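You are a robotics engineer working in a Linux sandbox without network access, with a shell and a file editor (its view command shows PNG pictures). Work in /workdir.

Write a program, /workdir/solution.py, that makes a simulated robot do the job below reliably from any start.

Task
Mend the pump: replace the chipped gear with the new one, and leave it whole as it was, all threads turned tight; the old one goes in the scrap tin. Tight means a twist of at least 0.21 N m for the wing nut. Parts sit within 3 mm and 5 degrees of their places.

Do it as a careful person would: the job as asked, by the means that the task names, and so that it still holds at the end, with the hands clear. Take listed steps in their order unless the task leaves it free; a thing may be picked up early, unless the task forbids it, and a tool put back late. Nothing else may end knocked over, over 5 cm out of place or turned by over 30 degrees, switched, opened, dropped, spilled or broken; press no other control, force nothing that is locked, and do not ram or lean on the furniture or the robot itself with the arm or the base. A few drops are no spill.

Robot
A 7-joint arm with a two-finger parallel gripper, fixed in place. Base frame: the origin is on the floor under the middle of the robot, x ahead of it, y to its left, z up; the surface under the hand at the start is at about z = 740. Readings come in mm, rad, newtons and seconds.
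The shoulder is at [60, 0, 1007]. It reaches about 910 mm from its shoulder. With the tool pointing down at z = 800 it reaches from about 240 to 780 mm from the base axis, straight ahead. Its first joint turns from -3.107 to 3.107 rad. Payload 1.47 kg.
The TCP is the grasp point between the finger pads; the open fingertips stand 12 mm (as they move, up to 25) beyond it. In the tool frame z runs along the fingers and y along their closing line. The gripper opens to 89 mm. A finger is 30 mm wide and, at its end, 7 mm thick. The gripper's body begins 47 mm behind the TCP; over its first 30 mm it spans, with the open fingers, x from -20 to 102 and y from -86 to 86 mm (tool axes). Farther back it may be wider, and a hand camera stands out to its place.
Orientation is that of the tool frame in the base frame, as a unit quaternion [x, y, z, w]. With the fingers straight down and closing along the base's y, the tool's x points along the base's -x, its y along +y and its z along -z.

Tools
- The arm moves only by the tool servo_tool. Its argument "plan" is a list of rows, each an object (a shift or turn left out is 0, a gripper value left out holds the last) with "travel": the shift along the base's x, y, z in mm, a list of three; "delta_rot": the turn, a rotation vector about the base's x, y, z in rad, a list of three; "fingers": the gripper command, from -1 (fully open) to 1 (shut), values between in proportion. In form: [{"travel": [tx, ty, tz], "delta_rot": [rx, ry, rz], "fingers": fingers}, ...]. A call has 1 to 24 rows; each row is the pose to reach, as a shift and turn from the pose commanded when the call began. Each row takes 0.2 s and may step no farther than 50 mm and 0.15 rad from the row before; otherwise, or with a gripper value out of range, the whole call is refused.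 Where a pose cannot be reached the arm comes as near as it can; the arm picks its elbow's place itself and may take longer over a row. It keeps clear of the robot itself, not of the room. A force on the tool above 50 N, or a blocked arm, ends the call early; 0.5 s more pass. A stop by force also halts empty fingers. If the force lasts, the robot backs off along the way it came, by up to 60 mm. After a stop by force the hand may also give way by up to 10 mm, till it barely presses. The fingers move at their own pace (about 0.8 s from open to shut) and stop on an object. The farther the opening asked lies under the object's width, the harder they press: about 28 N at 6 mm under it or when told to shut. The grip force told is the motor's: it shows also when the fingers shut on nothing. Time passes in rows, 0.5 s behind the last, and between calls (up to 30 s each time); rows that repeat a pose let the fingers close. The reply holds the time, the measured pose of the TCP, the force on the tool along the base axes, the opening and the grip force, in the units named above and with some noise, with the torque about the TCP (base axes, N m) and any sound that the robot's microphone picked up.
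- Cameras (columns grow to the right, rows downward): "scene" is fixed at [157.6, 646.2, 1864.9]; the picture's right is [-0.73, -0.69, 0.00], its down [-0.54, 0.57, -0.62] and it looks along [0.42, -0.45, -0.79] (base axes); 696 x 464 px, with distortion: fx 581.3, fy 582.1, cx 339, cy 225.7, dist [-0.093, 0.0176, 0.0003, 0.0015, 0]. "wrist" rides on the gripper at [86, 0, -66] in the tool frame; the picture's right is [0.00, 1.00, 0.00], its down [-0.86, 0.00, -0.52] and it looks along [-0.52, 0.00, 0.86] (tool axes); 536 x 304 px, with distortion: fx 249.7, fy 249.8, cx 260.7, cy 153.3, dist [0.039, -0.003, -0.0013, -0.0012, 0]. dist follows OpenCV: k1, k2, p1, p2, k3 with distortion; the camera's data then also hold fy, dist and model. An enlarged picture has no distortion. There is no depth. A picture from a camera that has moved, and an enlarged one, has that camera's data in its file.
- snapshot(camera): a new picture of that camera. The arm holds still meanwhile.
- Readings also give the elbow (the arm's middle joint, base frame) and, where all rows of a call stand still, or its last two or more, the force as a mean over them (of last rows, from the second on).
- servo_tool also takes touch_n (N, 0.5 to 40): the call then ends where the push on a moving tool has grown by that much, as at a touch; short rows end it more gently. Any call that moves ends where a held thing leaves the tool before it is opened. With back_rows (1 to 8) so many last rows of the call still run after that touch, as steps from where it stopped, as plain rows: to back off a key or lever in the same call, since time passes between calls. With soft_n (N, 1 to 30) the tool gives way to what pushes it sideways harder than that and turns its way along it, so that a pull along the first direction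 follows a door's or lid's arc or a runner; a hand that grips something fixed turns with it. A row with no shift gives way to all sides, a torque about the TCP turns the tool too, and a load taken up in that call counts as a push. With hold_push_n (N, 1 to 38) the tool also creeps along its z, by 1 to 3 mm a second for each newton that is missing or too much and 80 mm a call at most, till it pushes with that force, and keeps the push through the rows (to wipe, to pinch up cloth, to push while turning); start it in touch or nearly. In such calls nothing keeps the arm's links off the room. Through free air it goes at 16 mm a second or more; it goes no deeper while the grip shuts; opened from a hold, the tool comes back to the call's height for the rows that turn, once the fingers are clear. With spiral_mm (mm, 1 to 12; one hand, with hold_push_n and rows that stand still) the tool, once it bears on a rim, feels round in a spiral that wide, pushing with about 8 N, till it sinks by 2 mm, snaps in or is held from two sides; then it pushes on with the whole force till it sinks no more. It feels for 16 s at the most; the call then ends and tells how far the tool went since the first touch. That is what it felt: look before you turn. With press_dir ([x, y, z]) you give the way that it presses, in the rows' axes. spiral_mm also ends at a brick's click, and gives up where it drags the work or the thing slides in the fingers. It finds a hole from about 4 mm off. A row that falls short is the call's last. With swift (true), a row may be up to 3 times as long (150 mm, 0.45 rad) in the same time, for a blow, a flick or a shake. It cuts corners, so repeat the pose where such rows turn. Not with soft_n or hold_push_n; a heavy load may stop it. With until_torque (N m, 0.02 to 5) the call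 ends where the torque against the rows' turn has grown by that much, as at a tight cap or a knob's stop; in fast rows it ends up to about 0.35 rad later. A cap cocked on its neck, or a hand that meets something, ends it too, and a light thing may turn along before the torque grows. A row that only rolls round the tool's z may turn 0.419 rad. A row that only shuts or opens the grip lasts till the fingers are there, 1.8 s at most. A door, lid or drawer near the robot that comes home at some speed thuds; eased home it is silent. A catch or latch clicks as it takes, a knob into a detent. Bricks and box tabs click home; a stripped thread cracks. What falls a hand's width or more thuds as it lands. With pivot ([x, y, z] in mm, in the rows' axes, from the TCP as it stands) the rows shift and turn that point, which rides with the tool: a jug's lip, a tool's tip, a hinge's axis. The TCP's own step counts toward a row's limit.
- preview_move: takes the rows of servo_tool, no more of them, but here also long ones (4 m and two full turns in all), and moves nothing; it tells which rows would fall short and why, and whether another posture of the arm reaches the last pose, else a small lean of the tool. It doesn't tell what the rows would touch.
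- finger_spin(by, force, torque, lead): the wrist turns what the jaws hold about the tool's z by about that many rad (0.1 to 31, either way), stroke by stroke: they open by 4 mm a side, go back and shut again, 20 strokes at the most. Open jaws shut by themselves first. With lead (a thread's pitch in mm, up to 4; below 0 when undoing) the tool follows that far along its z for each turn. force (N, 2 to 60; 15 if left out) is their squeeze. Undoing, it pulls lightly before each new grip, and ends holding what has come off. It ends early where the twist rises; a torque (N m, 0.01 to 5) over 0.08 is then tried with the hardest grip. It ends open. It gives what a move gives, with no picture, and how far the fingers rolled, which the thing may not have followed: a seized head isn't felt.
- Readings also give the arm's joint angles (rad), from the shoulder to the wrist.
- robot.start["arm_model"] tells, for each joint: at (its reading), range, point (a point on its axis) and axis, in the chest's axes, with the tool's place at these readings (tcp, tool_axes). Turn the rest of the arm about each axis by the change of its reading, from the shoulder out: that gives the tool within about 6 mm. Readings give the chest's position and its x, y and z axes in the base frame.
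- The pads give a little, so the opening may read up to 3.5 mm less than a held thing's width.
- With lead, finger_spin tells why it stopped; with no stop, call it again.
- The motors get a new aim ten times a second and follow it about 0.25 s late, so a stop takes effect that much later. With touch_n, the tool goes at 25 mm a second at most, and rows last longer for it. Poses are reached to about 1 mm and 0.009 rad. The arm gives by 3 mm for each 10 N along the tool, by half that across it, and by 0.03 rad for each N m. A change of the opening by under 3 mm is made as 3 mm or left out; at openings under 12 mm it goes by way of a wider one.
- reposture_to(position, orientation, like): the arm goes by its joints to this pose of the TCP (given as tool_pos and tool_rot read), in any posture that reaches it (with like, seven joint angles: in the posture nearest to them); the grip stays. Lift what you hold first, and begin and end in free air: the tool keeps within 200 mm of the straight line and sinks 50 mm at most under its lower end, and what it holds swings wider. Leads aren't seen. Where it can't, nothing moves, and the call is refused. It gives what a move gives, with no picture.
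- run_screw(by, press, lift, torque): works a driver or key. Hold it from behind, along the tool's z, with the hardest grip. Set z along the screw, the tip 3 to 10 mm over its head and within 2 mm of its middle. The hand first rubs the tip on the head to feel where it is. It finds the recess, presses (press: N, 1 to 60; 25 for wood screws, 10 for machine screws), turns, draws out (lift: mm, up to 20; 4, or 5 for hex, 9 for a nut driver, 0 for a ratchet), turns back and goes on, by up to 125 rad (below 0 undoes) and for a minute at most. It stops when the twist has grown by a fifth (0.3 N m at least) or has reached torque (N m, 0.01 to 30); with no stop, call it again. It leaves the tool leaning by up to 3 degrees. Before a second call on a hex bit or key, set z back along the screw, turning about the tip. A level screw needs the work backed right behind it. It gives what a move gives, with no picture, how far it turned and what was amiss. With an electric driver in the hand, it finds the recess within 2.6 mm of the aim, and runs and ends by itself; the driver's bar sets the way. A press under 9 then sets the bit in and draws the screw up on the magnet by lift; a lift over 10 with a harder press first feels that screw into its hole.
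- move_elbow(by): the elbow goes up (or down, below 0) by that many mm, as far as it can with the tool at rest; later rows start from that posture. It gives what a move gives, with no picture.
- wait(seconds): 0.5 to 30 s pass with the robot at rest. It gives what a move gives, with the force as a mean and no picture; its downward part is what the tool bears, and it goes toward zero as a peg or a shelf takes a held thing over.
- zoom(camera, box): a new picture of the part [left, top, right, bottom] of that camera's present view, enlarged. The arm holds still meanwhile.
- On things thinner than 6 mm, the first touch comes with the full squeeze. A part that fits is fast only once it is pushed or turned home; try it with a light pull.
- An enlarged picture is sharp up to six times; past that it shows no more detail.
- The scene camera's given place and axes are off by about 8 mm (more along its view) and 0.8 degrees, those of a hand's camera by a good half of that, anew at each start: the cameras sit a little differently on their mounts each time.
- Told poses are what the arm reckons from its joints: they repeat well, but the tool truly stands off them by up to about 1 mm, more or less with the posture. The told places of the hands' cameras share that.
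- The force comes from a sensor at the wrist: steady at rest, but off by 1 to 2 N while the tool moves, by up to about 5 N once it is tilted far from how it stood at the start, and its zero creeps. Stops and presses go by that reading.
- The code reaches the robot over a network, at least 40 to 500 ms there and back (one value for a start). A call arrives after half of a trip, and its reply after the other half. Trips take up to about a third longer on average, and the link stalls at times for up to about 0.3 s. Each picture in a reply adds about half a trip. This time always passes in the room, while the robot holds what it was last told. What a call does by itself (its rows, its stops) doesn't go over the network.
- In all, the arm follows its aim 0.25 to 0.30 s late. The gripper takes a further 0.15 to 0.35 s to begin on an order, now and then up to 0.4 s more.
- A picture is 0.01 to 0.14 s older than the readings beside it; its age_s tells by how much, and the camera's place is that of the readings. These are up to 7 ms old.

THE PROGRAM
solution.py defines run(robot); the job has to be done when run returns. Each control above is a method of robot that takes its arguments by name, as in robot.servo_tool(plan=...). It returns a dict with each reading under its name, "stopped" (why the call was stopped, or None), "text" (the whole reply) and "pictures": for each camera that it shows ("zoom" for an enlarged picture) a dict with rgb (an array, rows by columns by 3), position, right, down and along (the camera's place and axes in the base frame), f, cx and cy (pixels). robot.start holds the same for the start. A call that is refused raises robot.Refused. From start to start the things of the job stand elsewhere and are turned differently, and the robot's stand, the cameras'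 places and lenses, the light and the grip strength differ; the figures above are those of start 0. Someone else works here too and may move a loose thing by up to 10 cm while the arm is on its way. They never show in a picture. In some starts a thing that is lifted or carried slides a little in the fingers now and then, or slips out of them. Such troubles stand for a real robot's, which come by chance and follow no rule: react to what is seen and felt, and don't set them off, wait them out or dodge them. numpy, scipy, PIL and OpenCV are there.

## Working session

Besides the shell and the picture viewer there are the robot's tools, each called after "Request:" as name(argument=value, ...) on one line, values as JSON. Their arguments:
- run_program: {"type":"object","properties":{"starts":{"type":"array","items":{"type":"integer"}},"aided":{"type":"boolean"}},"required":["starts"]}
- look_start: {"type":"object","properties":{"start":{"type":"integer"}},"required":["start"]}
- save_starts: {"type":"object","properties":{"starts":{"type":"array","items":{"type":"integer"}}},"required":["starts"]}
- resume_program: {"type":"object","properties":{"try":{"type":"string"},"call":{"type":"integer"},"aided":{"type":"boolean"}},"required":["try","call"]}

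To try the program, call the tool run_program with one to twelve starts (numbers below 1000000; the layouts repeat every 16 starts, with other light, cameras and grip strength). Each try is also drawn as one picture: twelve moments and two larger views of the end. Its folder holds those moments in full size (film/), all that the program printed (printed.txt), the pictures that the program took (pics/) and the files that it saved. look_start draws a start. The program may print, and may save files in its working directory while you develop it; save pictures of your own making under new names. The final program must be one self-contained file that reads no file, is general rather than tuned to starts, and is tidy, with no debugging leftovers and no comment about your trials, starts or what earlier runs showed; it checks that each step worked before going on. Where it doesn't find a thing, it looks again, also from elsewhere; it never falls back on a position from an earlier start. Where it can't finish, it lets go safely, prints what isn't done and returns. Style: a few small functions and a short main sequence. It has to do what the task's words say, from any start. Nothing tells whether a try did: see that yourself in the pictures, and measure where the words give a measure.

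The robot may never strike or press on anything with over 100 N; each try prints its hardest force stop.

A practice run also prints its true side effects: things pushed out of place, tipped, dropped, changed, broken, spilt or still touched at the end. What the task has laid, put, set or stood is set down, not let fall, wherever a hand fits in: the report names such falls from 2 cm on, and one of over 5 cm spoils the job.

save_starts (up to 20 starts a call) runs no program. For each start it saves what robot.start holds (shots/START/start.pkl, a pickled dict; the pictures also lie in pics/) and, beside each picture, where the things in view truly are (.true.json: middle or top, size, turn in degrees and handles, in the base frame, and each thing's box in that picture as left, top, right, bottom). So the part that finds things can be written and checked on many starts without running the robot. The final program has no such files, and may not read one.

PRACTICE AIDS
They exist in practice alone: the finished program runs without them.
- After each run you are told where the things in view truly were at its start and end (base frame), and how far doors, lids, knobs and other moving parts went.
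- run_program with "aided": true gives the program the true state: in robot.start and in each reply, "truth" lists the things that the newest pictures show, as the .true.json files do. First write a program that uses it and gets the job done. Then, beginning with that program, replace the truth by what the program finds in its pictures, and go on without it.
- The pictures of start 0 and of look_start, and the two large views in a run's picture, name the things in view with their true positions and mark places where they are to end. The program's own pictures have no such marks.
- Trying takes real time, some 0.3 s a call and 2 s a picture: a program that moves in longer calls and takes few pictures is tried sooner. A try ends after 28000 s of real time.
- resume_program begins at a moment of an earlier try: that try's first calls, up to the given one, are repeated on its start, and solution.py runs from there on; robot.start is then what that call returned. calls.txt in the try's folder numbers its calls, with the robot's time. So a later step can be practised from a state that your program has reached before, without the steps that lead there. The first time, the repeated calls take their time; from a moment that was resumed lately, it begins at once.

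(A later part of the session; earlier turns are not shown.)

```bash
cd /workdir; cat src/vision.py src/hand.py
```

```text
from parts import *


# ---------------------------------------------------------------- seeing

COMPASS = circle(1, sides=16)[:8]


def camera_pose(picture):
    axes = np.column_stack([picture[key] for key in ("right", "down", "along")])
    return pose(picture["position"], turn=Rotation.from_matrix(axes).as_rotvec())


def tones_of(rgb):
    """Brightness and two colour contrasts, on a log scale."""
    red, green, blue = cv2.split(np.log(rgb.astype(np.float32) + 20))
    return cv2.merge([(red + green + blue) / 3, red - blue, 0.8 * (red + blue - 2 * green)])


def fingers(tool, gap):
    return [(FINGER, tool @ pose((0, side * gap / 2, reach(gap)), PI / 2 - side * PI / 2)) for side in (1, -1)]


class View:
    """A picture without distortion, its colour gradients, and the shapes known to stand in the way."""

    def __init__(self, tones, camera, focus, middle, blockers=(), blur=1.0):
        self.tones, self.camera, self.focus, self.middle = tones, camera, focus, np.array(middle)
        self.blockers, self.size = list(blockers), np.array(tones.shape[1::-1])
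        smooth = cv2.GaussianBlur(tones, (0, 0), blur)
        dx, dy = (cv2.Sobel(smooth, cv2.CV_32F, k, 1 - k, scale=1 / 8) for k in (1, 0))
        tensor = cv2.merge([(dx * dx).sum(2), (dx * dy).sum(2), (dy * dy).sum(2)])
        self.tensor = np.nan_to_num(tensor)
        self.grain = 2.5 * np.sqrt(np.nanmedian(np.append(tensor[..., 0] + tensor[..., 2], 0))) + 0.004

    @property
    def eye(self):
        return self.camera[:3, 3]

    def project(self, points, camera=None):
        local = carry(inverse(self.camera if camera is None else camera), points)
        return local[..., :2] / np.maximum(local[..., 2:], 1) * self.focus + self.middle

    def scale(self, point):
        """Pixels per mm at that point."""
        return self.focus / max((point - self.eye) @ self.camera[:3, 2], 1)

    def behind(self, things):
        """The same picture, with those shapes in the way too."""
        view = copy(self)
        view.blockers = self.blockers + things
        return view

    def overhead(self, centre, half, pitch):
        """The level square around centre as seen straight down from the same place, at pitch mm per pixel."""
        steps = np.arange(-half, half, pitch)
        plane = centre + np.stack(np.broadcast_arrays(-steps[None], steps[:, None], 0), -1)
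        tones = cv2.GaussianBlur(self.tones, (0, 0), max(0.4 * pitch * self.scale(centre), 0.3))
        for shape, where in self.blockers:
            for solid in shape.solids:
                outline = cv2.convexHull(self.project(carry(where, solid)).clip(-9999, 9999).astype(np.int32))
                cv2.fillConvexPoly(tones, outline, (np.nan,) * 3)
        tones = cv2.remap(tones, self.project(plane).astype(np.float32), None, cv2.INTER_LINEAR,
                          borderValue=(np.nan,) * 3)
        offset = (self.eye - centre)[:2] * [-1, 1]
        flat = View(tones, pose(self.eye) @ FLIP, (self.eye[2] - centre[2]) / pitch, (half + offset) / pitch, blur=0.7)
        flat.plane = plane
        return flat

    def edges(self, shape, where, most):
        """The shape's visible edge points (its own frame), their pixels and their normals in the picture."""
        points, tangents = shape.outline(carry(inverse(where), self.eye), most)
        placed = carry(where, points)
        pixels = self.project(placed)
        keep = ((pixels > 2) & (pixels < self.size - 3)).all(1)
        for other, other_pose in self.blockers:
            back = inverse(other_pose)
            keep &= ~other.hides(carry(back, placed), carry(back, self.eye))
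        along = self.project(carry(where, points + 0.1 * tangents)) - pixels
        return points[keep], pixels[keep], unit(along[keep])[:, ::-1] * [1, -1]

    def strength(self, tensor, normals):
        """Gradient across the normals, and from 0 to 1 how much that looks like an edge."""
        nx, ny = normals[..., 0], normals[..., 1]
        across = np.maximum(tensor[..., 0] * nx * nx + 2 * tensor[..., 1] * nx * ny + tensor[..., 2] * ny * ny, 0)
        share = across / (tensor[..., 0] + tensor[..., 2] + 1e-9)
        return np.sqrt(across), share ** 3 * across / (across + self.grain ** 2)

    def match(self, pixels, normals, spread):
        """For each edge point the offset along its normal to the likeliest edge, and that edge's quality."""
        steps = np.arange(-int(2.5 * spread + 2), int(2.5 * spread + 2) + 1)
        line = (pixels[:, None] + steps[:, None] * normals[:, None]).astype(np.float32)
        slope, quality = self.strength(cv2.remap(self.tensor, line, None, cv2.INTER_LINEAR), normals[:, None])
        before, here, after = slope[:, :-2], slope[:, 1:-1], slope[:, 2:]
        offsets = steps[1:-1] + 0.5 * (after - before) / np.maximum(2 * here - before - after, 1e-9)
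        quality = np.where((here >= before) & (here > after), quality[:, 1:-1], 0)
        best = (quality * np.sqrt(here) * np.exp(-0.5 * (steps[1:-1] / spread) ** 2)).argmax(1)
        rows = np.arange(len(best))
        return np.clip(offsets[rows, best], steps[0], steps[-1]), quality[rows, best]


def weakest(hits, normals, counts):
    """The share of edge points that found an edge, for the direction in which fewest did. hits[k] sums up
    counts[k] points with the normal normals[k]."""
    weights = (COMPASS[::2] @ normals.T) ** 2
    return (np.tensordot(weights / np.maximum(weights @ counts, 15)[:, None], hits, 1)).min(0)


def score(shape, where, views):
    """From 0 to 1: how much of the shape's outline the views show at that pose."""
    hits, directions = [], []
    for view in views:
        _, pixels, normals = view.edges(shape, where, 900)
        if len(pixels):
            spread = max(0.8, 0.3 * view.scale(where[:3, 3]))
            offsets, quality = view.match(pixels, normals, spread)
            hits += list(quality * np.exp(-0.5 * (offsets / spread) ** 2))
            directions += list(normals)
    return weakest(np.array(hits), np.array(directions), np.ones(len(hits))) if hits else 0.0


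def fit(shape, where, views, freedom, start=3.0):
    """Pull the shape's edges onto the pictures' edges, which lie up to about twice start (mm) off. freedom
    holds the expected error of its pose: three shifts and three turns, in the base frame. With six more the
    camera's own pose is refined as well. Returns the pose and the camera's correction."""
    freedom = np.r_[freedom, np.zeros(12 - len(freedom))]
    total, free = np.zeros(12), np.flatnonzero(freedom)

    def poses(change):
        return nudged(where, change[:6]), pose(change[6:9], turn=change[9:])

    for spread in np.geomspace(start, 0.3, 4 + int(start ** 0.5 * 2)):
        placed, correction = poses(total)
        pairs = []
        for view in views:
            view = copy(view)
            told, view.camera = view.camera, view.camera @ correction
            points, pixels, normals = view.edges(shape, placed, 900)
            if len(points):
                px = max(spread * view.scale(where[:3, 3]), 0.8)
                offsets, quality = view.match(pixels, normals, px)
                pairs.append((view, told, points, normals / px, ((pixels * normals).sum(1) + offsets) / px, quality))
        if not pairs:
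            break

        def misfit(change):
            moved, shift = poses(change)
            return np.concatenate([(view.project(carry(moved, points), told @ shift) * normals).sum(1) - aims
                                   for view, told, points, normals, aims, _ in pairs])

        quality, error = np.concatenate([pair[-1] for pair in pairs]), misfit(total)
        slopes = np.column_stack([(misfit(total + 1e-3 * freedom * np.eye(12)[k]) - error) * 1e3 for k in free])
        step = np.zeros(len(free))
        for _ in range(4):
            weighted = slopes.T * (0.3 * quality / (1 + 4 * (error + slopes @ step) ** 2))
            step = -np.linalg.solve(weighted @ slopes + np.eye(len(free)), weighted @ error + total[free] / freedom[free])
        total[free] += step * freedom[free]
    return poses(total)


def guesses(shape, rests, view, centre, half, count=10):
    """Slide the shape, in each of its resting poses, over the level square around centre: the best places."""
    pitch, margin, tiles = shape.radius / 22, 50, int(np.ceil(half / 55))
    lift = UP * 0.6 * shape.corners[:, 2].max()
    flat = view.overhead(centre + lift, half + margin * pitch, pitch)
    layers = np.array([cv2.GaussianBlur(cv2.dilate(flat.strength(flat.tensor, normal)[1].astype(np.float32), None),
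                                        (0, 0), 0.8) for normal in COMPASS])
    layers -= 0.7 * layers.mean(0)
    span, found = int(np.ceil(half / tiles / pitch)), []
    for x, y in product(half * ((2 * np.arange(tiles) + 1) / tiles - 1), repeat=2):
        for rest in rests:
            where = pose(centre + [x, y, 0]) @ rest
            _, pixels, normals = flat.edges(shape, where, 160)
            turns = np.round(np.arctan2(normals[:, 1], normals[:, 0]) * 8 / PI).astype(int) % 8
            corners = np.clip(np.round(pixels).astype(int) - span, 0, flat.size - 2 * span)
            votes = np.zeros((8, 2 * span, 2 * span), np.float32)
            for k, (u, v) in zip(turns, corners):
                votes[k] += layers[k, v:v + 2 * span, u:u + 2 * span]
            _, best, _, (u, v) = cv2.minMaxLoc(weakest(votes, COMPASS, np.bincount(turns, minlength=8)))
            found.append((best, pose(((span - u) * pitch, (v - span) * pitch, 0)) @ where))
    kept = []
    for _, where in sorted(found, key=lambda pair: -pair[0]):
        near = [other for other in kept if apart(shape.middle(where), shape.middle(other)) < shape.radius]
        if len(near) < 4 and all(np.abs(where - other)[:3, :3].max() > 0.25 for other in near) and len(kept) < count:
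            kept.append(where)
    return kept


def standouts(view, centre, half, size):
    """Places around centre where edges of all directions crowd as on a thing of that radius, the likeliest first."""
    flat = view.overhead(centre, half, 1.5)
    xx, xy, yy = cv2.split(cv2.GaussianBlur(np.minimum(flat.tensor, 0.02).clip(-0.02), (0, 0), size / 4))
    crowd = np.sqrt(np.maximum((xx + yy) / 2 - np.hypot((xx - yy) / 2, xy), 0))
    peaks = (crowd == cv2.dilate(crowd, np.ones((int(size),) * 2))) & (crowd > 0.005)
    places = flat.plane[peaks]
    return places[np.argsort(-crowd[peaks] / (1 + np.linalg.norm(places - centre, axis=1) / half))]
from parts import *


# ---------------------------------------------------------------- moving

SHOULDER = np.array([60.0, 0.0, 1007.0])


def state(at, yaw, lean=(0, 0)):
    """A pose of the hand: the TCP, the wrist's yaw (not wrapped) and the lean about x and y."""
    return np.r_[at[:3], yaw, lean[:2]].astype(float)


def tool_pose(of):
    return pose(of[:3], of[3], (*of[4:], 0)) @ FLIP


def state_of(tool, near_yaw):
    upright = tool @ FLIP
    lean = unit(np.cross(UP, upright[:3, 2])) * tilt_of(upright)
    return state(tool[:3, 3], near_yaw + wrap(yaw_of(upright) - near_yaw), lean)


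def raised(of, by):
    return of + [0, 0, by, 0, 0, 0]


def rolled(of, by):
    return of + [0, 0, 0, by, 0, 0]


def backed(of, by):
    """Drawn back along the fingers."""
    return of - np.r_[by * tool_pose(of)[:3, 2], 0, 0, 0]


def bearing(point):
    return np.arctan2(point[1], point[0] - SHOULDER[0])


def wound(of):
    """The same pose with its yaw in the middle of the wrist's range."""
    return rolled(of, wrap(of[3] - bearing(of) + PI) + bearing(of) - PI - of[3])


def overreach(of):
    """By how many mm the wrist would be too far from the shoulder."""
    return np.linalg.norm(backed(of, 235)[:3] - SHOULDER) - 712


def drawn_in(of):
    """Shifted towards the robot as far as it takes to reach it."""
    while overreach(of) > 0 and apart(of, SHOULDER) > 300:
        of = of - np.r_[5 * unit(of[:2] - SHOULDER[:2]), 0, 0, 0, 0]
    return of


class Hand:
    """Keeps the commanded pose and the newest readings, and cuts paths into rows."""

    def __init__(self, robot):
        self.robot, self.reading = robot, robot.start
        self.aim = state_of(self.tool, 0.0)

    @property
    def tool(self):
        return pose(self.reading["tool_pos"], turn=Rotation.from_quat(self.reading["tool_rot"]).as_rotvec())

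    @property
    def now(self):
        return state_of(self.tool, self.aim[3])

    @property
    def gap(self):
        return self.reading["finger_gap"]

    def call(self, control, **arguments):
        reply = getattr(self.robot, control)(**arguments)
        if "tool_pos" in reply:
            self.reading = reply
        return reply

    def unfold(self, goal):
        """Go to the goal with the elbow up, from where the whole bench is in reach."""
        self.call("reposture_to", position=goal[:3].tolist(),
                  orientation=Rotation.from_matrix(tool_pose(goal)[:3, :3]).as_quat().tolist(),
                  like=[bearing(goal), 0.1, 0, 1.3, 0, 1.2, bearing(goal) - goal[3] - PI])
        self.aim = goal

    def move(self, *path, step=40.0, roll=0.4, settle=0, **options):
        """Follow a path of hand states and finger openings (mm). Returns why it ended early, or None."""
        rows, last = [], self.aim
        for item in path:
            if np.isscalar(item):
                rows.append((last, item))
                continue
            change = item - last
            only_rolls = np.abs(np.delete(change, 3)).max() < 1e-6
            turn = (abs(change[3]) + np.hypot(*change[4:])) / (roll if only_rolls else min(roll, 0.14))
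            count = int(np.ceil(max(np.linalg.norm(change[:3]) / step, turn, 1e-9)))
            rows += [(last + change * (k + 1) / count, None) for k in range(count)]
            last = item
        rows += [(last, None)] * settle
        while rows:
            count = next((k for k, (row, _) in enumerate(rows[:24]) if abs(row[3] - self.aim[3]) > 3.2), 24)
            trouble = self.send(rows[:count], options)
            if trouble:
                return trouble
            rows = rows[count:]
        return None

    def send(self, rows, options):
        back, plan = tool_pose(self.aim)[:3, :3].T, []
        for row, gap in rows:
            plan.append({"travel": (row - self.aim)[:3].tolist(),
                         "delta_rot": Rotation.from_matrix(tool_pose(row)[:3, :3] @ back).as_rotvec().tolist()})
            if gap is not None:
                plan[-1]["fingers"] = float(np.clip(1 - 2 * gap / 89, -1, 1))
        reply = self.call("servo_tool", plan=plan, **options)
        trouble = reply["stopped"] or ("out of reach" if "out of reach" in reply["text"] else None)
        line = np.array([self.aim] + [row for row, _ in rows])
        self.aim = line[-1]
        if trouble or "hold_push_n" in options:
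            self.aim = state_of(self.tool, (line[:, 3].min() + line[:, 3].max()) / 2)
        if "on the row's line" in reply["text"]:
            line = np.concatenate([np.linspace(a, b, 50) for a, b in zip(line, line[1:])])
            self.aim = line[np.linalg.norm((line - self.aim) * [1, 1, 1, 100, 100, 100], axis=1).argmin()]
        return trouble
```

```bash
cd /workdir; cat src/finding.py
```

```text
from vision import *
from hand import *


# ---------------------------------------------------------------- knowing where things are

SURE = 0.36                                     # the score from which a thing counts as seen
LOOSE, STANDING = [5, 5, 5, 0.1, 0.1, 0.2], [5, 5, 3, 0, 0, 0.2]


class Setback(Exception):
    """A step didn't work out and has to be tried again."""


class Bench:
    """The hand, the things and where they were last seen, and what the hand holds."""

    def __init__(self, robot):
        self.hand = Hand(robot)
        self.lens = robot.start["pictures"]["wrist"]
        self.mount, self.correction = inverse(self.hand.tool) @ camera_pose(self.lens), np.eye(4)
        self.cap = Part("shaft cap", CAP, 0, (0, 90, 180), (18, 0, 91), 9, (21.6, 2.5))
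        self.pulley = Part("pulley", PULLEY, 0, (0, 36, 90, 180), (18, 0, 62), 38, (56, 12))
        self.nuts = [Part("wing nut", NUT, PI, (0, 105), (x, 0, 52), 12, (3.2, 11.5)) for x in (52, -52)]
        self.cover = Part("cover", COVER, 2 * PI, (0,), (0, 0, 42), 58, (58, 2.5))
        self.old, self.new = (Part(name, GEAR, PI / 5, (0, 27.5, 90, 135), (-18, 0, 14), 28, (10, 30.5))
                              for name in ("chipped gear", "new gear"))
        self.new.seated = False
        self.parts = [self.cap, self.pulley, *self.nuts, self.cover, self.old, self.new]
        self.pump, self.tin = Thing("pump", self.assembly(), 2 * PI), Thing("scrap tin", TIN, PI)
        self.held, self.in_hand, self.chart, self.setbacks = None, None, None, 0

    def assembly(self):
        """The pump with those parts on it that show from outside."""
        fitted = [(part.shape, part.seat) for part in (self.cap, self.pulley, self.cover) if part.seated]
        return joined((BODY, pose()), *fitted, spacing=1.5)

    def place_pump(self, where):
        self.pump.pose = where
        for part in self.parts:
            if part.seated:
                part.pose = where @ part.seat

    def things(self, but=None):
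        """Shapes and poses of all that is known to be on the bench."""
        return [(BODY if thing is self.pump else thing.shape, thing.pose) for thing in [self.pump, self.tin] + self.parts
                if thing.pose is not None and thing not in (but, self.held)]

    def load(self):
        return [(self.held.shape, self.hand.tool @ self.in_hand)] if self.held else []

    # ---- moving among them

    def move(self, *path, **options):
        """As Hand.move, but a stop that wasn't asked for, or a lost load, is a setback."""
        trouble, part = self.hand.move(*path, **options), self.held
        if part and ("left the tool" in (trouble or "") or self.hand.gap < 0.5 * part.width):
            self.held, part.pose = None, pose(np.r_[self.hand.now[:2], self.pump.pose[2, 3]])
            raise Setback(f"the {part.name} slipped out of the fingers")
        if trouble and (trouble == "out of reach" or not {"touch_n", "until_torque", "hold_push_n"} & set(options)):
            raise Setback(f"the arm stopped: {trouble}")
        return trouble

    def travel(self, goal, *opening):
        """Go to the goal over the top of everything."""
        here, goal = self.hand.aim, wound(goal)
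        top = max([carry(where, shape.corners)[:, 2].max() for shape, where in self.things()], default=900)
        hang = max([30] + [self.hand.now[2] - shape.lowest(where) for shape, where in self.load()])
        over = [drawn_in(raised(end, top + hang + 10 - end[2])) for end in (here, goal) if end[2] < top + hang + 9]
        self.move(*opening, *over, goal)

    def view_from(self, point, yaw, height, ahead=0.0):
        """Hold the hand that high above the point, and that far short of it."""
        self.travel(drawn_in(wound(state(carry(pose(point, yaw), (-ahead, 0, height)), yaw))))

    # ---- looking at them

    def look(self, point=None, half=None):
        """An enlarged wrist picture that shows half mm around the point, or all that the camera sees."""
        size = np.array(self.lens["rgb"].shape[1::-1])
        box = np.r_[0, 0, size]
        if point is not None:
            local = carry(inverse(self.hand.tool @ self.mount @ self.correction), point)
            pixel = local[:2] / max(local[2], 1) * self.lens["f"] + [self.lens["cx"], self.lens["cy"]]
            margin = np.clip(half * self.lens["f"] / max(local[2], 1), 25, size[1] / 2)
            pixel = np.clip(pixel, margin, size - margin)
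            box = np.r_[pixel - margin, pixel + margin]
        picture = self.hand.call("zoom", camera="wrist", box=[int(edge) for edge in box])["pictures"]["zoom"]
        return View(tones_of(picture["rgb"]), camera_pose(picture) @ self.correction, picture["f"],
                    (picture["cx"], picture["cy"]), fingers(self.hand.tool, self.hand.gap))

    def refine(self, thing, where, views):
        """The thing's pose fitted to the views, and how surely all of them show it there."""
        others = [] if thing is self.pump else [pair for pair in self.things(thing) if pair[0] is not TIN]
        views = [view.behind(others + self.load()) for view in views]
        start = thing.shape.radius / 12 + 1
        if isinstance(thing, Part):
            where = fit(thing.shape, where, views, LOOSE, start)[0]
        if tilt_of(where) < 0.08:
            where = pose(thing.shape.middle(where), yaw_of(where)) @ pose(-thing.shape.centre)
            where = fit(thing.shape, where, views, STANDING, start)[0]
        return min(score(thing.shape, where, [view]) for view in views), where

    def recognise(self, thing, view, centre, half):
        """Find the thing in the view, resting within half mm of centre. Returns whether it is there."""
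        found = [self.refine(thing, where, [view]) for where in guesses(thing.shape, thing.rests, view, centre, half)]
        found = [(sure - 0.02 * tilt_of(where), where) for sure, where in found if not self.taken(thing, where)]
        sure, where = max(found, key=lambda pair: pair[0], default=(0, None))
        if sure > SURE:
            thing.pose = where
        return sure > SURE

    def taken(self, thing, where):
        """Whether another known part is already there."""
        middle = thing.shape.middle(where)
        return thing is not self.pump and any(shape is thing.shape and apart(shape.middle(at), middle) < 0.6 * shape.radius
                                              for shape, at in self.things(thing))

    def sight(self, thing):
        """Look for the thing where it should be, then close by. Returns the view if it was seen."""
        shape = thing.shape
        view = self.look(thing.middle, shape.radius + 20)
        sure, where = self.refine(thing, thing.pose, [view])
        if sure > SURE + 0.1:
            thing.pose = where
            return view
        foot = np.r_[thing.middle[:2], shape.lowest(thing.pose)]
        return view if self.recognise(thing, view, foot, 40) else None

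    def search(self, thing, near):
        """Look the bench over from several places, and look closer at all that stands out."""
        radius = thing.shape.radius
        for shift, turn in [(0, -0.3), (0, -1.5), (220, -0.3), (-220, -0.3), (0, 1.5)]:
            centre = near + [0, shift, 0]
            self.move(89)
            self.view_from(centre, bearing(centre) + turn, 260, 70)
            wide = self.look().behind([] if thing is self.pump else self.things(thing))
            for place in standouts(wide, centre + UP * 15, 330, min(radius, 60))[:6]:
                if self.recognise(thing, self.look(place, 1.4 * radius + 15), place - UP * 15, 0.6 * radius + 15):
                    return
        raise Setback(f"the {thing.name} is nowhere to be seen")

    def find(self, thing, yaw, height=150):
        """Look at the thing from above, and search for it if it has gone. Returns the view."""
        if thing is self.pump:
            thing.shape = self.assembly()
        for _ in range(3):
            self.view_from(thing.middle, yaw, height)
            before, view = thing.middle, self.sight(thing)
            if view is None and self.held:
                raise Setback(f"the {thing.name} has gone from its place")
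            if view is None:
                self.search(thing, np.r_[before[:2], self.pump.pose[2, 3] - 4])
            if thing is self.pump:
                self.place_pump(thing.pose)
            if view and apart(before, thing.middle) < 15:
                return view
        raise Setback(f"the {thing.name} doesn't stay put")

    def inspect(self):
        """Measure how the held part sits in the fingers."""
        shape, tool = self.held.shape, self.hand.tool
        view = self.look(shape.middle(tool @ self.in_hand), shape.radius + 6)
        view.camera, view.blockers = inverse(tool) @ view.camera, fingers(np.eye(4), self.hand.gap)
        fits = [fit(shape, pose((0, 0, slip)) @ self.in_hand, [view], [1, 0.4, 2.5, 0.005, 0.06, 0.1], 2)[0]
                for slip in (0, -3, 3)]
        best = max(fits, key=lambda where: score(shape, where, [view]))
        if score(shape, best, [view]) > 0.25:
            self.in_hand = best

    def free_spot(self, part):
        """A bare, even place for the part, near the pump and well clear of everything."""
        tones, size = self.chart.tones, int(part.shape.radius) + 15
        disc = cv2.getStructuringElement(cv2.MORPH_ELLIPSE, (size, size))
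        spread = sum(cv2.dilate(cv2.medianBlur(np.nan_to_num(sign * tones, nan=9), 5), disc) for sign in (1, -1)).max(2)
        spread += np.nan_to_num(abs(tones[..., 1] - np.nanmedian(tones[..., 1])))
        spots, spread = self.chart.plane[::5, ::5].reshape(-1, 3), spread[::5, ::5].ravel()
        taken = np.vstack([carry(where, shape.points[::20]) for shape, where in self.things()])
        room = KDTree(taken[:, :2]).query(spots[:, :2])[0] - part.shape.radius
        out, away = (np.linalg.norm((spots - point)[:, :2], axis=1) for point in (SHOULDER, self.pump.middle))
        cost = 400 * spread + away + 6 * np.maximum(70 - room, 0) + 10 * np.maximum(abs(out - 480) - 160, 0)
        return spots[np.argsort(cost)[8 * self.setbacks]]
```

```bash
cd /workdir; cat src/skills.py src/job.py; cat dev/mk.sh dev/dbg.py dev/rp.py
```

```text
from finding import *


# ---------------------------------------------------------------- choosing a pose for the hand

SPARE = 16                                      # how much wider than a part the fingers open


def hand_boxes(gap):
    """Low and high corners of boxes round one half of the hand, in the tool frame."""
    y, tip = gap / 2, reach(gap)
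    return np.array([[(-15, y, tip - 12), (15, y + 7, tip)], [(-15, y, tip - 40), (15, y + 14, tip - 12)],
                     [(-20, y, -47), (20, y + 40, tip - 40)], [(-20, -1, -77), (102, 86, -47)],
                     [(-50, -1, -300), (105, 86, -77)]])


def easiest(bench, options, part, floor):
    """Of the (cost, tool pose) options the one that the arm reaches best without touching anything."""
    boxes = hand_boxes(part.width + SPARE)
    corners = np.array([corner for low, high in boxes for corner in product(*zip(low, high))])
    corners = np.vstack([corners, corners * [1, -1, 1]])
    points = np.vstack([carry(where, shape.points[::2]) for shape, where in bench.things(part)])
    liked = yaw_of(bench.pump.pose) + PI + (0, -0.9, 0.9)[bench.setbacks % 3]
    ranked = []
    for cost, tool in options:
        goal = wound(state_of(tool, 0))
        lean = np.hypot(*goal[4:])
        if overreach(goal) < 0 and abs(goal[3] - bearing(goal) + PI) < 2.8 - lean and carry(tool, corners)[:, 2].min() > floor:
            ranked.append((cost + 3 * abs(wrap(goal[3] - liked)), goal))
    best, choice = np.inf, None
    for cost, goal in sorted(ranked, key=lambda pair: pair[0]):
        if cost >= best:
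            break
        local = carry(inverse(tool_pose(goal)), points)
        local[:, 1] = abs(local[:, 1])
        clear = np.maximum(boxes[:, 0] - local[:, None], local[:, None] - boxes[:, 1]).max(2).min(1)
        cost += 0.2 * (np.maximum(3 - clear, 0) ** 2).sum()
        if cost < best:
            best, choice = cost, goal
    if choice is None:
        raise Setback(f"the hand can't get there with the {part.name}")
    return choice


def plan_grip(bench, part):
    """The hand's state for gripping the part where it is."""
    spins = (0, PI) if part.period > 1 else np.arange(20) * PI / 10
    options = [(60 * abs(pitch), part.pose @ pose(UP * (part.tips + 15 * abs(np.sin(pitch))), spin)
                @ pose(turn=(0, pitch, 0)) @ pose(UP * reach(part.width)) @ FLIP)
               for spin in spins for pitch in (0, -0.25, 0.25, -0.5, 0.5)]
    return easiest(bench, options, part, part.shape.lowest(part.pose))


def plan_rest(bench, spots):
    """The hand's state for standing the held part on one of the spots, as upright as it goes."""
    part, hold = bench.held, inverse(bench.in_hand)
    square = pose(yaw=np.arctan2(hold[0, 1], hold[1, 1]))
    options = []
    for pitch, yaw in product(np.linspace(-0.6, 0.6, 13), np.arange(12) * PI / 6):
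        turned = pose(yaw=yaw + yaw_of(bench.pump.pose)) @ pose(turn=(0, pitch, 0)) @ square
        turned[:3, 3] = -np.r_[part.shape.middle(turned)[:2], part.shape.lowest(turned)]
        options += [(60 * abs(pitch) + 0.1 * apart(spot, spots[0]), pose(spot) @ turned @ hold) for spot in spots]
    return easiest(bench, options, part, spots[0][2])


# ---------------------------------------------------------------- taking and putting down

def grasp(bench, part):
    """Look at the part from above and again from close by, and shut the fingers on it."""
    bench.move(part.width + SPARE)
    far = bench.find(part, plan_grip(bench, part)[3])
    goal = plan_grip(bench, part)
    hold = inverse(part.pose) @ tool_pose(goal)
    if abs(goal[3] - bench.hand.aim[3]) > 0.4:
        bench.travel(backed(goal, 70))
    bench.move(backed(goal, 70), backed(goal, 34))
    sure, where = bench.refine(part, part.pose, [far, bench.look(part.middle, part.shape.radius + 8)])
    if sure < SURE - 0.06:
        raise Setback(f"the {part.name} has moved")
    part.pose, goal = where, state_of(where @ hold, goal[3])
    bench.move(backed(goal, 24))
    if bench.move(goal, step=5, settle=1, touch_n=5) and np.linalg.norm((bench.hand.now - goal)[:3]) > 3:
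        raise Setback(f"something is in the way at the {part.name}")
    bench.move(0)
    if abs(bench.hand.gap - part.width) > 2:
        raise Setback(f"the fingers missed the {part.name}")


def take(bench, part):
    """Grip the part, free it and lift it."""
    grasp(bench, part)
    on_pump = apart(part.pose[:3, 3], (bench.pump.pose @ part.seat)[:3, 3]) < 5
    if part in bench.nuts and on_stud(bench, part):
        unscrew(bench, part)
    bench.in_hand = inverse(bench.hand.tool) @ part.pose
    bench.in_hand[1, 3] = 0
    bench.held, part.seated = part, False
    bench.move(raised(bench.hand.aim, 8 + part.slide * on_pump), step=6)
    bench.move(drawn_in(raised(bench.hand.aim, 25)))
    bench.inspect()


def let_go(bench):
    part, bench.held = bench.held, None
    part.pose = bench.hand.tool @ bench.in_hand
    bench.move(part.width + SPARE, bench.hand.aim, backed(bench.hand.aim, 36), step=18)


def set_down(bench, spots):
    """Lower the held part on one of the spots till it touches, and let go."""
    goal = plan_rest(bench, spots)
    bench.travel(drawn_in(raised(goal, 40)))
    bench.move(raised(goal, 16))
    if not bench.move(raised(goal, -22), step=3, touch_n=3):
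        raise Setback("there is nothing to set it on")
    let_go(bench)


def park(bench):
    set_down(bench, [bench.free_spot(bench.held)])


# ---------------------------------------------------------------- wing nuts

def on_stud(bench, nut):
    at = carry(inverse(bench.pump.pose), nut.pose[:3, 3])
    return apart(np.abs(at), np.abs(nut.seat[:3, 3])) < 3 and at[2] > 48


def is_fast(bench):
    """Whether what the fingers hold withstands a light pull."""
    hand, before = bench.hand, bench.hand.now[2]
    bench.move(raised(hand.aim, 3), settle=1)
    risen = hand.now[2] - before
    bench.move(raised(hand.aim, -3))
    return risen < 1.5


def stroke(bench, nut, way, **options):
    """Turn the gripped nut by about half a turn, off (1) or on (-1), after a new grip if the wrist needs it."""
    hand = bench.hand
    end = bearing(hand.aim) - 3 + 1.6 * way
    if (end - hand.aim[3]) * way < 0.5:
        tips = max(nut.pose[2, 3] + nut.tips, bench.pump.pose[2, 3] + 65.3)
        grip = state((*nut.pose[:2, 3], tips + reach(nut.width)), hand.aim[3])
        again = rolled(grip, -way * PI)
        bench.move(14, raised(grip, 9), raised(again, 9), again, again, 0)
        if abs(hand.gap - nut.width) > 1.5:
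            raise Setback("the fingers missed the wings")
    start = hand.aim[3]
    stopped = bench.move(rolled(hand.aim, end - start), **options)
    turned = hand.aim[3] - start
    nut.pose = pose(nut.pose[:3, 3] + UP * turned / (2 * PI), yaw_of(nut.pose) + turned)      # 1 mm pitch
    return stopped


def unscrew(bench, nut):
    for _ in range(20):
        if nut.pose[2, 3] > (bench.pump.pose @ nut.seat)[2, 3] + 4 and not is_fast(bench):
            return
        stroke(bench, nut, 1)
    raise Setback("the wing nut doesn't come off")


def tighten(bench):
    """Turn on in small steps till the twist is well over 0.21 N m. Returns whether it got there."""
    twists = [0.0]
    for _ in range(14):
        bench.move(rolled(bench.hand.aim, -0.05), settle=1)
        twists.append(bench.hand.reading["wrist_torque"][2])
        if min(twists[-2:]) > 0.3:
            return True
    return False


def screw_on(bench, nut):
    """Turn the nut, which rests on its stud, down tight."""
    top, tight, caught = nut.pose[2, 3], (bench.pump.pose @ nut.seat)[2, 3], False
    for _ in range(24):
        if stroke(bench, nut, -1, until_torque=0.15, roll=0.4 if nut.pose[2, 3] > tight + 2 else 0.2) and tighten(bench):
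            return
        caught = caught or is_fast(bench)
        if not caught:
            nut.pose[2, 3] = top
    raise Setback("the wing nut doesn't get tight")


# ---------------------------------------------------------------- fitting

def mesh(bench, view):
    """Turn the gear's seat so that its teeth fall between those of the drive gear."""
    starts = [bench.pump.pose @ pose((18, 0, 14.3), k * PI / 20) for k in range(4)]
    fits = [fit(DRIVE, where, [view], [0.3, 0.3, 0, 0, 0, 0.2], 2)[0] for where in starts]
    drive = max(fits, key=lambda where: score(DRIVE, where, [view]))
    bench.new.seat = pose(bench.new.seat[:3, 3], PI / 10 - yaw_of(inverse(bench.pump.pose) @ drive))


def push_in(bench, goal, short):
    """Lower the held part towards the goal, feeling for the way if it stops more than short mm above it."""
    hand, sway = bench.hand, 4 / bench.held.shape.radius

    def arrives():
        bench.move(np.r_[hand.aim[:2], goal[2] - 5, hand.aim[3:]], step=3, touch_n=4)
        return hand.now[2] - goal[2] < short

    if arrives() or arrives():
        return
    for _ in range(2):
        bench.move(settle=2, hold_push_n=8, spiral_mm=3)
        if arrives():
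            return
        bench.move(rolled(hand.aim, sway), rolled(hand.aim, -sway), hand.aim, roll=sway / 4, hold_push_n=4)
        if arrives():
            return
    bench.move(raised(hand.aim, bench.held.slide + 8), step=6)
    raise Setback(f"the {bench.held.name} doesn't go in")


def insert(bench, part):
    """Bring the held part over its seat and slide it down."""
    view = bench.find(bench.pump, yaw_of(bench.pump.pose) + PI)
    if part is bench.new:
        mesh(bench, view.behind(bench.load()))
    spins = np.arange(0, 2 * PI - 0.01, part.period if part in (bench.new, bench.cover) else PI / 10)
    seat = bench.pump.pose @ part.seat
    goal = easiest(bench, [(0, seat @ pose(yaw=spin) @ inverse(bench.in_hand)) for spin in spins], part, seat[2, 3] - 9)
    bench.travel(raised(goal, part.slide + 20))
    bench.move(raised(goal, part.slide + 6), settle=1)
    push_in(bench, goal, 8 if part in (bench.cap, *bench.nuts) else 3.5)


def snap_on(bench):
    for force in (10, 15, 20):
        bench.move(raised(bench.hand.aim, -14), step=2, touch_n=force)
    if not is_fast(bench):
        raise Setback("the cap doesn't hold")
    bench.move(raised(bench.hand.aim, -8), step=2, touch_n=12)
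from skills import *


# ---------------------------------------------------------------- the job

def calibrate(bench):
    """Find the pump, and from four views and a touch on its cap both its place and the camera's true one."""
    pump, hand = bench.pump, bench.hand
    bench.search(pump, np.array([600.0, 150.0, 750.0]))
    views = []
    for k, side in enumerate((35, -35, -35, 35)):
        yaw = bearing(pump.middle) - 0.3 - k * PI / 2
        bench.view_from(carry(pose(pump.middle, yaw), (0, side, 0)), yaw, 105, 10)
        views.append(bench.look(pump.middle, 75))
    loose = [6, 6, 6, 0.02, 0.02, 0.02]
    where, correction = fit(pump.shape, pump.pose, views, [5, 5, 3, 0, 0, 0.05] + loose, 6)
    top = state(carry(where, (18, 0, 107 + reach(0))), hand.aim[3])
    bench.travel(raised(top, 14), 0)
    if not bench.move(raised(top, -12), step=2, touch_n=2):
        raise Setback("the pump isn't where it was seen")
    where[2, 3] += hand.now[2] - top[2]
    bench.move(raised(top, 30))
    where, correction = fit(pump.shape, where, views, [5, 5, 0, 0, 0, 0.05] + loose, 6)
    for view in views:
        view.camera = view.camera @ correction
    if min(score(pump.shape, where, [view]) for view in views) < SURE:
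        raise Setback("the views of the pump disagree")
    bench.correction = bench.correction @ correction
    bench.place_pump(where)


def survey(bench):
    """Chart the bench before the pump, and find the tin and the new gear."""
    foot = bench.pump.pose[:3, 3] - 4 * UP
    before = foot - np.r_[170 * unit((foot - SHOULDER)[:2]), 0]
    bench.move(89)
    bench.view_from(before, bearing(before) - 0.3, 290, 60)
    bench.chart = bench.look().overhead(before, 300, 2.0)
    for thing in (bench.tin, bench.new):
        bench.search(thing, carry(bench.pump.pose, (-170, 0, -4)))


def take_off(bench, part):
    bench.find(bench.pump, yaw_of(bench.pump.pose) + PI)
    take(bench, part)
    park(bench)


def scrap(bench, gear):
    """Stand the gear in the tin and see that it is there."""
    tin = bench.tin
    take(bench, gear)
    bench.find(tin, bearing(tin.middle) - 1.2, 190)
    set_down(bench, [carry(tin.pose, (x, y, 4)) for x in (0, -30, 30) for y in (0, -16, 16)])
    bench.find(gear, bearing(tin.middle) - 1.2)
    if (np.abs(carry(inverse(tin.pose), gear.middle)) > (55, 40, 35)).any():
        raise Setback("the chipped gear isn't in the tin")


def put_on(bench, part):
    """Fit the part to the pump, make it fast, and see that it sits right."""
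    take(bench, part)
    while np.arccos(-bench.in_hand[2, 2].clip(-1, 1)) > 0.12:
        park(bench)
        take(bench, part)
    insert(bench, part)
    if part is bench.cap:
        snap_on(bench)
    if part in bench.nuts:
        bench.held, part.pose = None, bench.hand.tool @ bench.in_hand
        screw_on(bench, part)
        bench.held, bench.in_hand = part, inverse(bench.hand.tool) @ part.pose
    let_go(bench)
    if not bench.sight(part) or not sits(bench, part):
        raise Setback(f"the {part.name} doesn't sit right")
    part.seated = True


def sits(bench, part):
    off = inverse(bench.pump.pose @ part.seat) @ part.pose
    return np.linalg.norm(off[:3, 3]) < 2.5 and tilt_of(off) < 0.08


def free_hand(bench):
    """After a setback: put down what is held, or else open the fingers and draw them back."""
    if bench.held:
        park(bench)
    else:
        bench.move(min(bench.hand.gap + SPARE, 89), bench.hand.aim, drawn_in(backed(bench.hand.aim, 40)))


def persist(bench, step, *arguments):
    """Do a step, again after each setback. Returns whether it worked."""
    for bench.setbacks in range(7):
        try:
            if bench.setbacks:
                free_hand(bench)
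            bench.hand.call("move_elbow", by=150)
            step(bench, *arguments)
            return True
        except (Setback, bench.hand.robot.Refused) as setback:
            print(f"Setback: {setback}.")
    return False


def run(robot):
    bench = Bench(robot)
    bench.hand.unfold(state((430, 130, 1050), 0))
    outer = [bench.cap, bench.pulley, *bench.nuts, bench.cover]
    steps = ([("find the pump", calibrate), ("find the tin and the new gear", survey)]
             + [(f"take off the {part.name}", take_off, part) for part in outer]
             + [("put the chipped gear in the tin", scrap, bench.old)]
             + [(f"fit the {part.name}", put_on, part) for part in [bench.new, *outer[::-1]]])
    while steps and persist(bench, *steps[0][1:]):
        steps.pop(0)
    persist(bench, free_hand)
    bench.hand.move(drawn_in(raised(bench.hand.aim, 80)))
    print("Not done: " + ", ".join(step[0] for step in steps) + "." if steps else "The pump is mended.")
#!/bin/sh
cd /workdir; python dev/build.py solution.py src/geom.py src/parts.py src/vision.py src/hand.py src/finding.py src/skills.py src/job.py "$@"
python -m pyflakes solution.py 2>/dev/null; wc -l solution.py
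import pickle, time, traceback, builtins
LOG = open('log.txt', 'w', buffering=1)
def log(*a): builtins.print(*a, file=LOG)
def print(*a): builtins.print(*a); log('!!', *a)
def brief(r):
    s = '; '.join(l for l in r['text'].split('\n') if not l.startswith(('chest', 'elbow', 'joint angles', 'tool_rot', 'joints allow', 'mean force')))
    for a, b in (('ft_force', 'F'), ('wrist_torque', 'T'), ('finger_gap', 'gap'), ('finger_force', 'gf'), ('tool_pos', 'p'), ('clock: ', ''), ('the force on the tool changed by as much as was asked', 'touch'), ("the commanded pose now lies on the row's line, as far along as the tool got", 'online')): s = s.replace(a, b)
    return s
_call = Hand.call
COUNT = [0, 0]; TRUTH = []; DBG = {}
def call(self, control, **k):
    r = _call(self, control, **k); COUNT[0] += 1
    if r.get('truth'): TRUTH[:] = r['truth']
    if control not in ('zoom', 'snapshot'):
        n = self.now
        log('#%d' % COUNT[0], control.replace('servo_tool', ''), {a: b for a, b in k.items() if a not in ('plan', 'position', 'orientation', 'like')} or '', brief(r), 'yaw %.0f lean %.0f j1 %.1f' % (np.degrees(n[3]), np.degrees(np.hypot(*n[4:])), self.reading['joint angles'][0]))
    else:
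        COUNT[1] += 1; pic = r['pictures']['zoom']; b = DBG.get('bench')
        log('#%d' % COUNT[0], 'zoom d%03d' % COUNT[1])
        pickle.dump(dict(pic=pic, truth=r.get('truth'), last={k: v for k, v in self.reading.items() if k != 'pictures'}, correction=b.correction, state=snap(b)), open('d%03d.pkl' % COUNT[1], 'wb'))
    return r
Hand.call = call
KEYS = ['cap', 'pulley', 'nut0', 'nut1', 'cover', 'old', 'new', 'pump', 'tin']
def snap(b):
    ts = b.parts + [b.pump, b.tin]
    return dict(pose={k: t.pose for k, t in zip(KEYS, ts)}, seated={k: t.seated for k, t in zip(KEYS, b.parts)}, held=KEYS[ts.index(b.held)] if b.held else None, in_hand=b.in_hand)
NAMES = {'shaft cap': 'yellow shaft cap', 'pulley': 'belt pulley', 'cover': 'pump cover', 'pump': 'pump body'}
def versus(thing, where):
    m = thing.shape.middle(where) if thing.name != 'pump' else carry(where, (0, 0, 32))
    s = '%s at %s yaw %.1f tilt %.1f' % (thing.name, m.round(1), np.degrees(yaw_of(where)), np.degrees(tilt_of(where)))
    ts = sorted([t for t in TRUTH if t['name'] == NAMES.get(thing.name, thing.name)], key=lambda t: np.linalg.norm(m - t['centre']))
    return s + (' | err %s yaw %s tilt %s' % ((m - ts[0]['centre']).round(1), ts[0]['yaw'], ts[0]['tilt']) if ts else '')
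def wrap_method(name, after):
    f = getattr(Bench, name)
    def g(self, *a, **k):
        DBG['bench'] = self; t = time.process_time(); r = f(self, *a, **k); after(self, r, time.process_time() - t, *a); return r
    setattr(Bench, name, g)
wrap_method('__init__', lambda *a: None)
def _ref(b, r, t, thing, where, views):
    if DBG.get('rec') is None: log('    REFINE%d %.2f' % (len(views), r[0]), versus(thing, r[1]))
    else: DBG['rec'].append((round(float(r[0]), 2), int(np.degrees(tilt_of(r[1])))))
wrap_method('refine', _ref)
_recognise = Bench.recognise
def recognise(b, thing, view, centre, half):
    DBG['rec'] = []; t = time.process_time(); r = _recognise(b, thing, view, centre, half); rec = sorted(DBG.pop('rec'), reverse=True)[:4]
    log('    RECOG', r, thing.name, centre.round(), rec, '%.1fs' % (time.process_time() - t), versus(thing, thing.pose) if r else ''); return r
Bench.recognise = recognise
wrap_method('inspect', lambda b, r, t: log('    INHAND', b.in_hand[:3, 3].round(1), 'pitch %.1f' % np.degrees(np.arctan2(b.in_hand[0, 2], -b.in_hand[2, 2])), versus(b.held, b.hand.tool @ b.in_hand)))
wrap_method('free_spot', lambda b, r, t, p: log('    SPOT', r.round(), '%.1fs' % t))
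wrap_method('place_pump', lambda b, r, t, w: log('    PUMP', versus(b.pump, w), b.correction[:3, 3].round(1)))
_persist = persist
def persist(bench, step, *a):
    log('=====', step.__name__, *[x.name for x in a]); return _persist(bench, step, *a)
_run = run
def run(robot):
    try: _run(robot)
    except Exception: log(traceback.format_exc()); raise
"""replay helpers for runs of the real program"""
from data import *
import vision as V, finding as F, time
from finding import *
KEYS = ['cap', 'pulley', 'nut0', 'nut1', 'cover', 'old', 'new', 'pump', 'tin']
class R: start=pickle.load(open('/workdir/shots/0/start.pkl','rb'))
B=Bench(R); TH=dict(zip(KEYS,B.parts+[B.pump,B.tin]))
def get(run,n): return load('%s/d%03d.pkl'%(run,n))[0]
def restore(d):
    s=d['state']
    for k,t in TH.items():
        t.pose=s['pose'][k]
        if k in s['seated']: t.seated=s['seated'][k]
    B.held=TH.get(s['held']); B.in_hand=s['in_hand']; B.hand.reading=d['last']; B.correction=d['correction']
    return mkview(V,d,d['correction'])
def show(run,ns,keys,out='m1.png',cols=3,scale=1.2):
    ims=[]
    for n in ns:
        d=get(run,n); v=restore(d)
        im=draw(v,[(TH[k].shape,TH[k].pose) for k in keys if TH[k].pose is not None],scale); cv2.putText(im,'%s %d'%(run,n),(5,15),0,.5,(255,255,255)); ims.append(im)
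    grid(ims,out,cols)
if __name__=='__main__':
    show(sys.argv[1],[int(x) for x in sys.argv[2].split(',')],sys.argv[3].split(',') if len(sys.argv)>3 else [])
```

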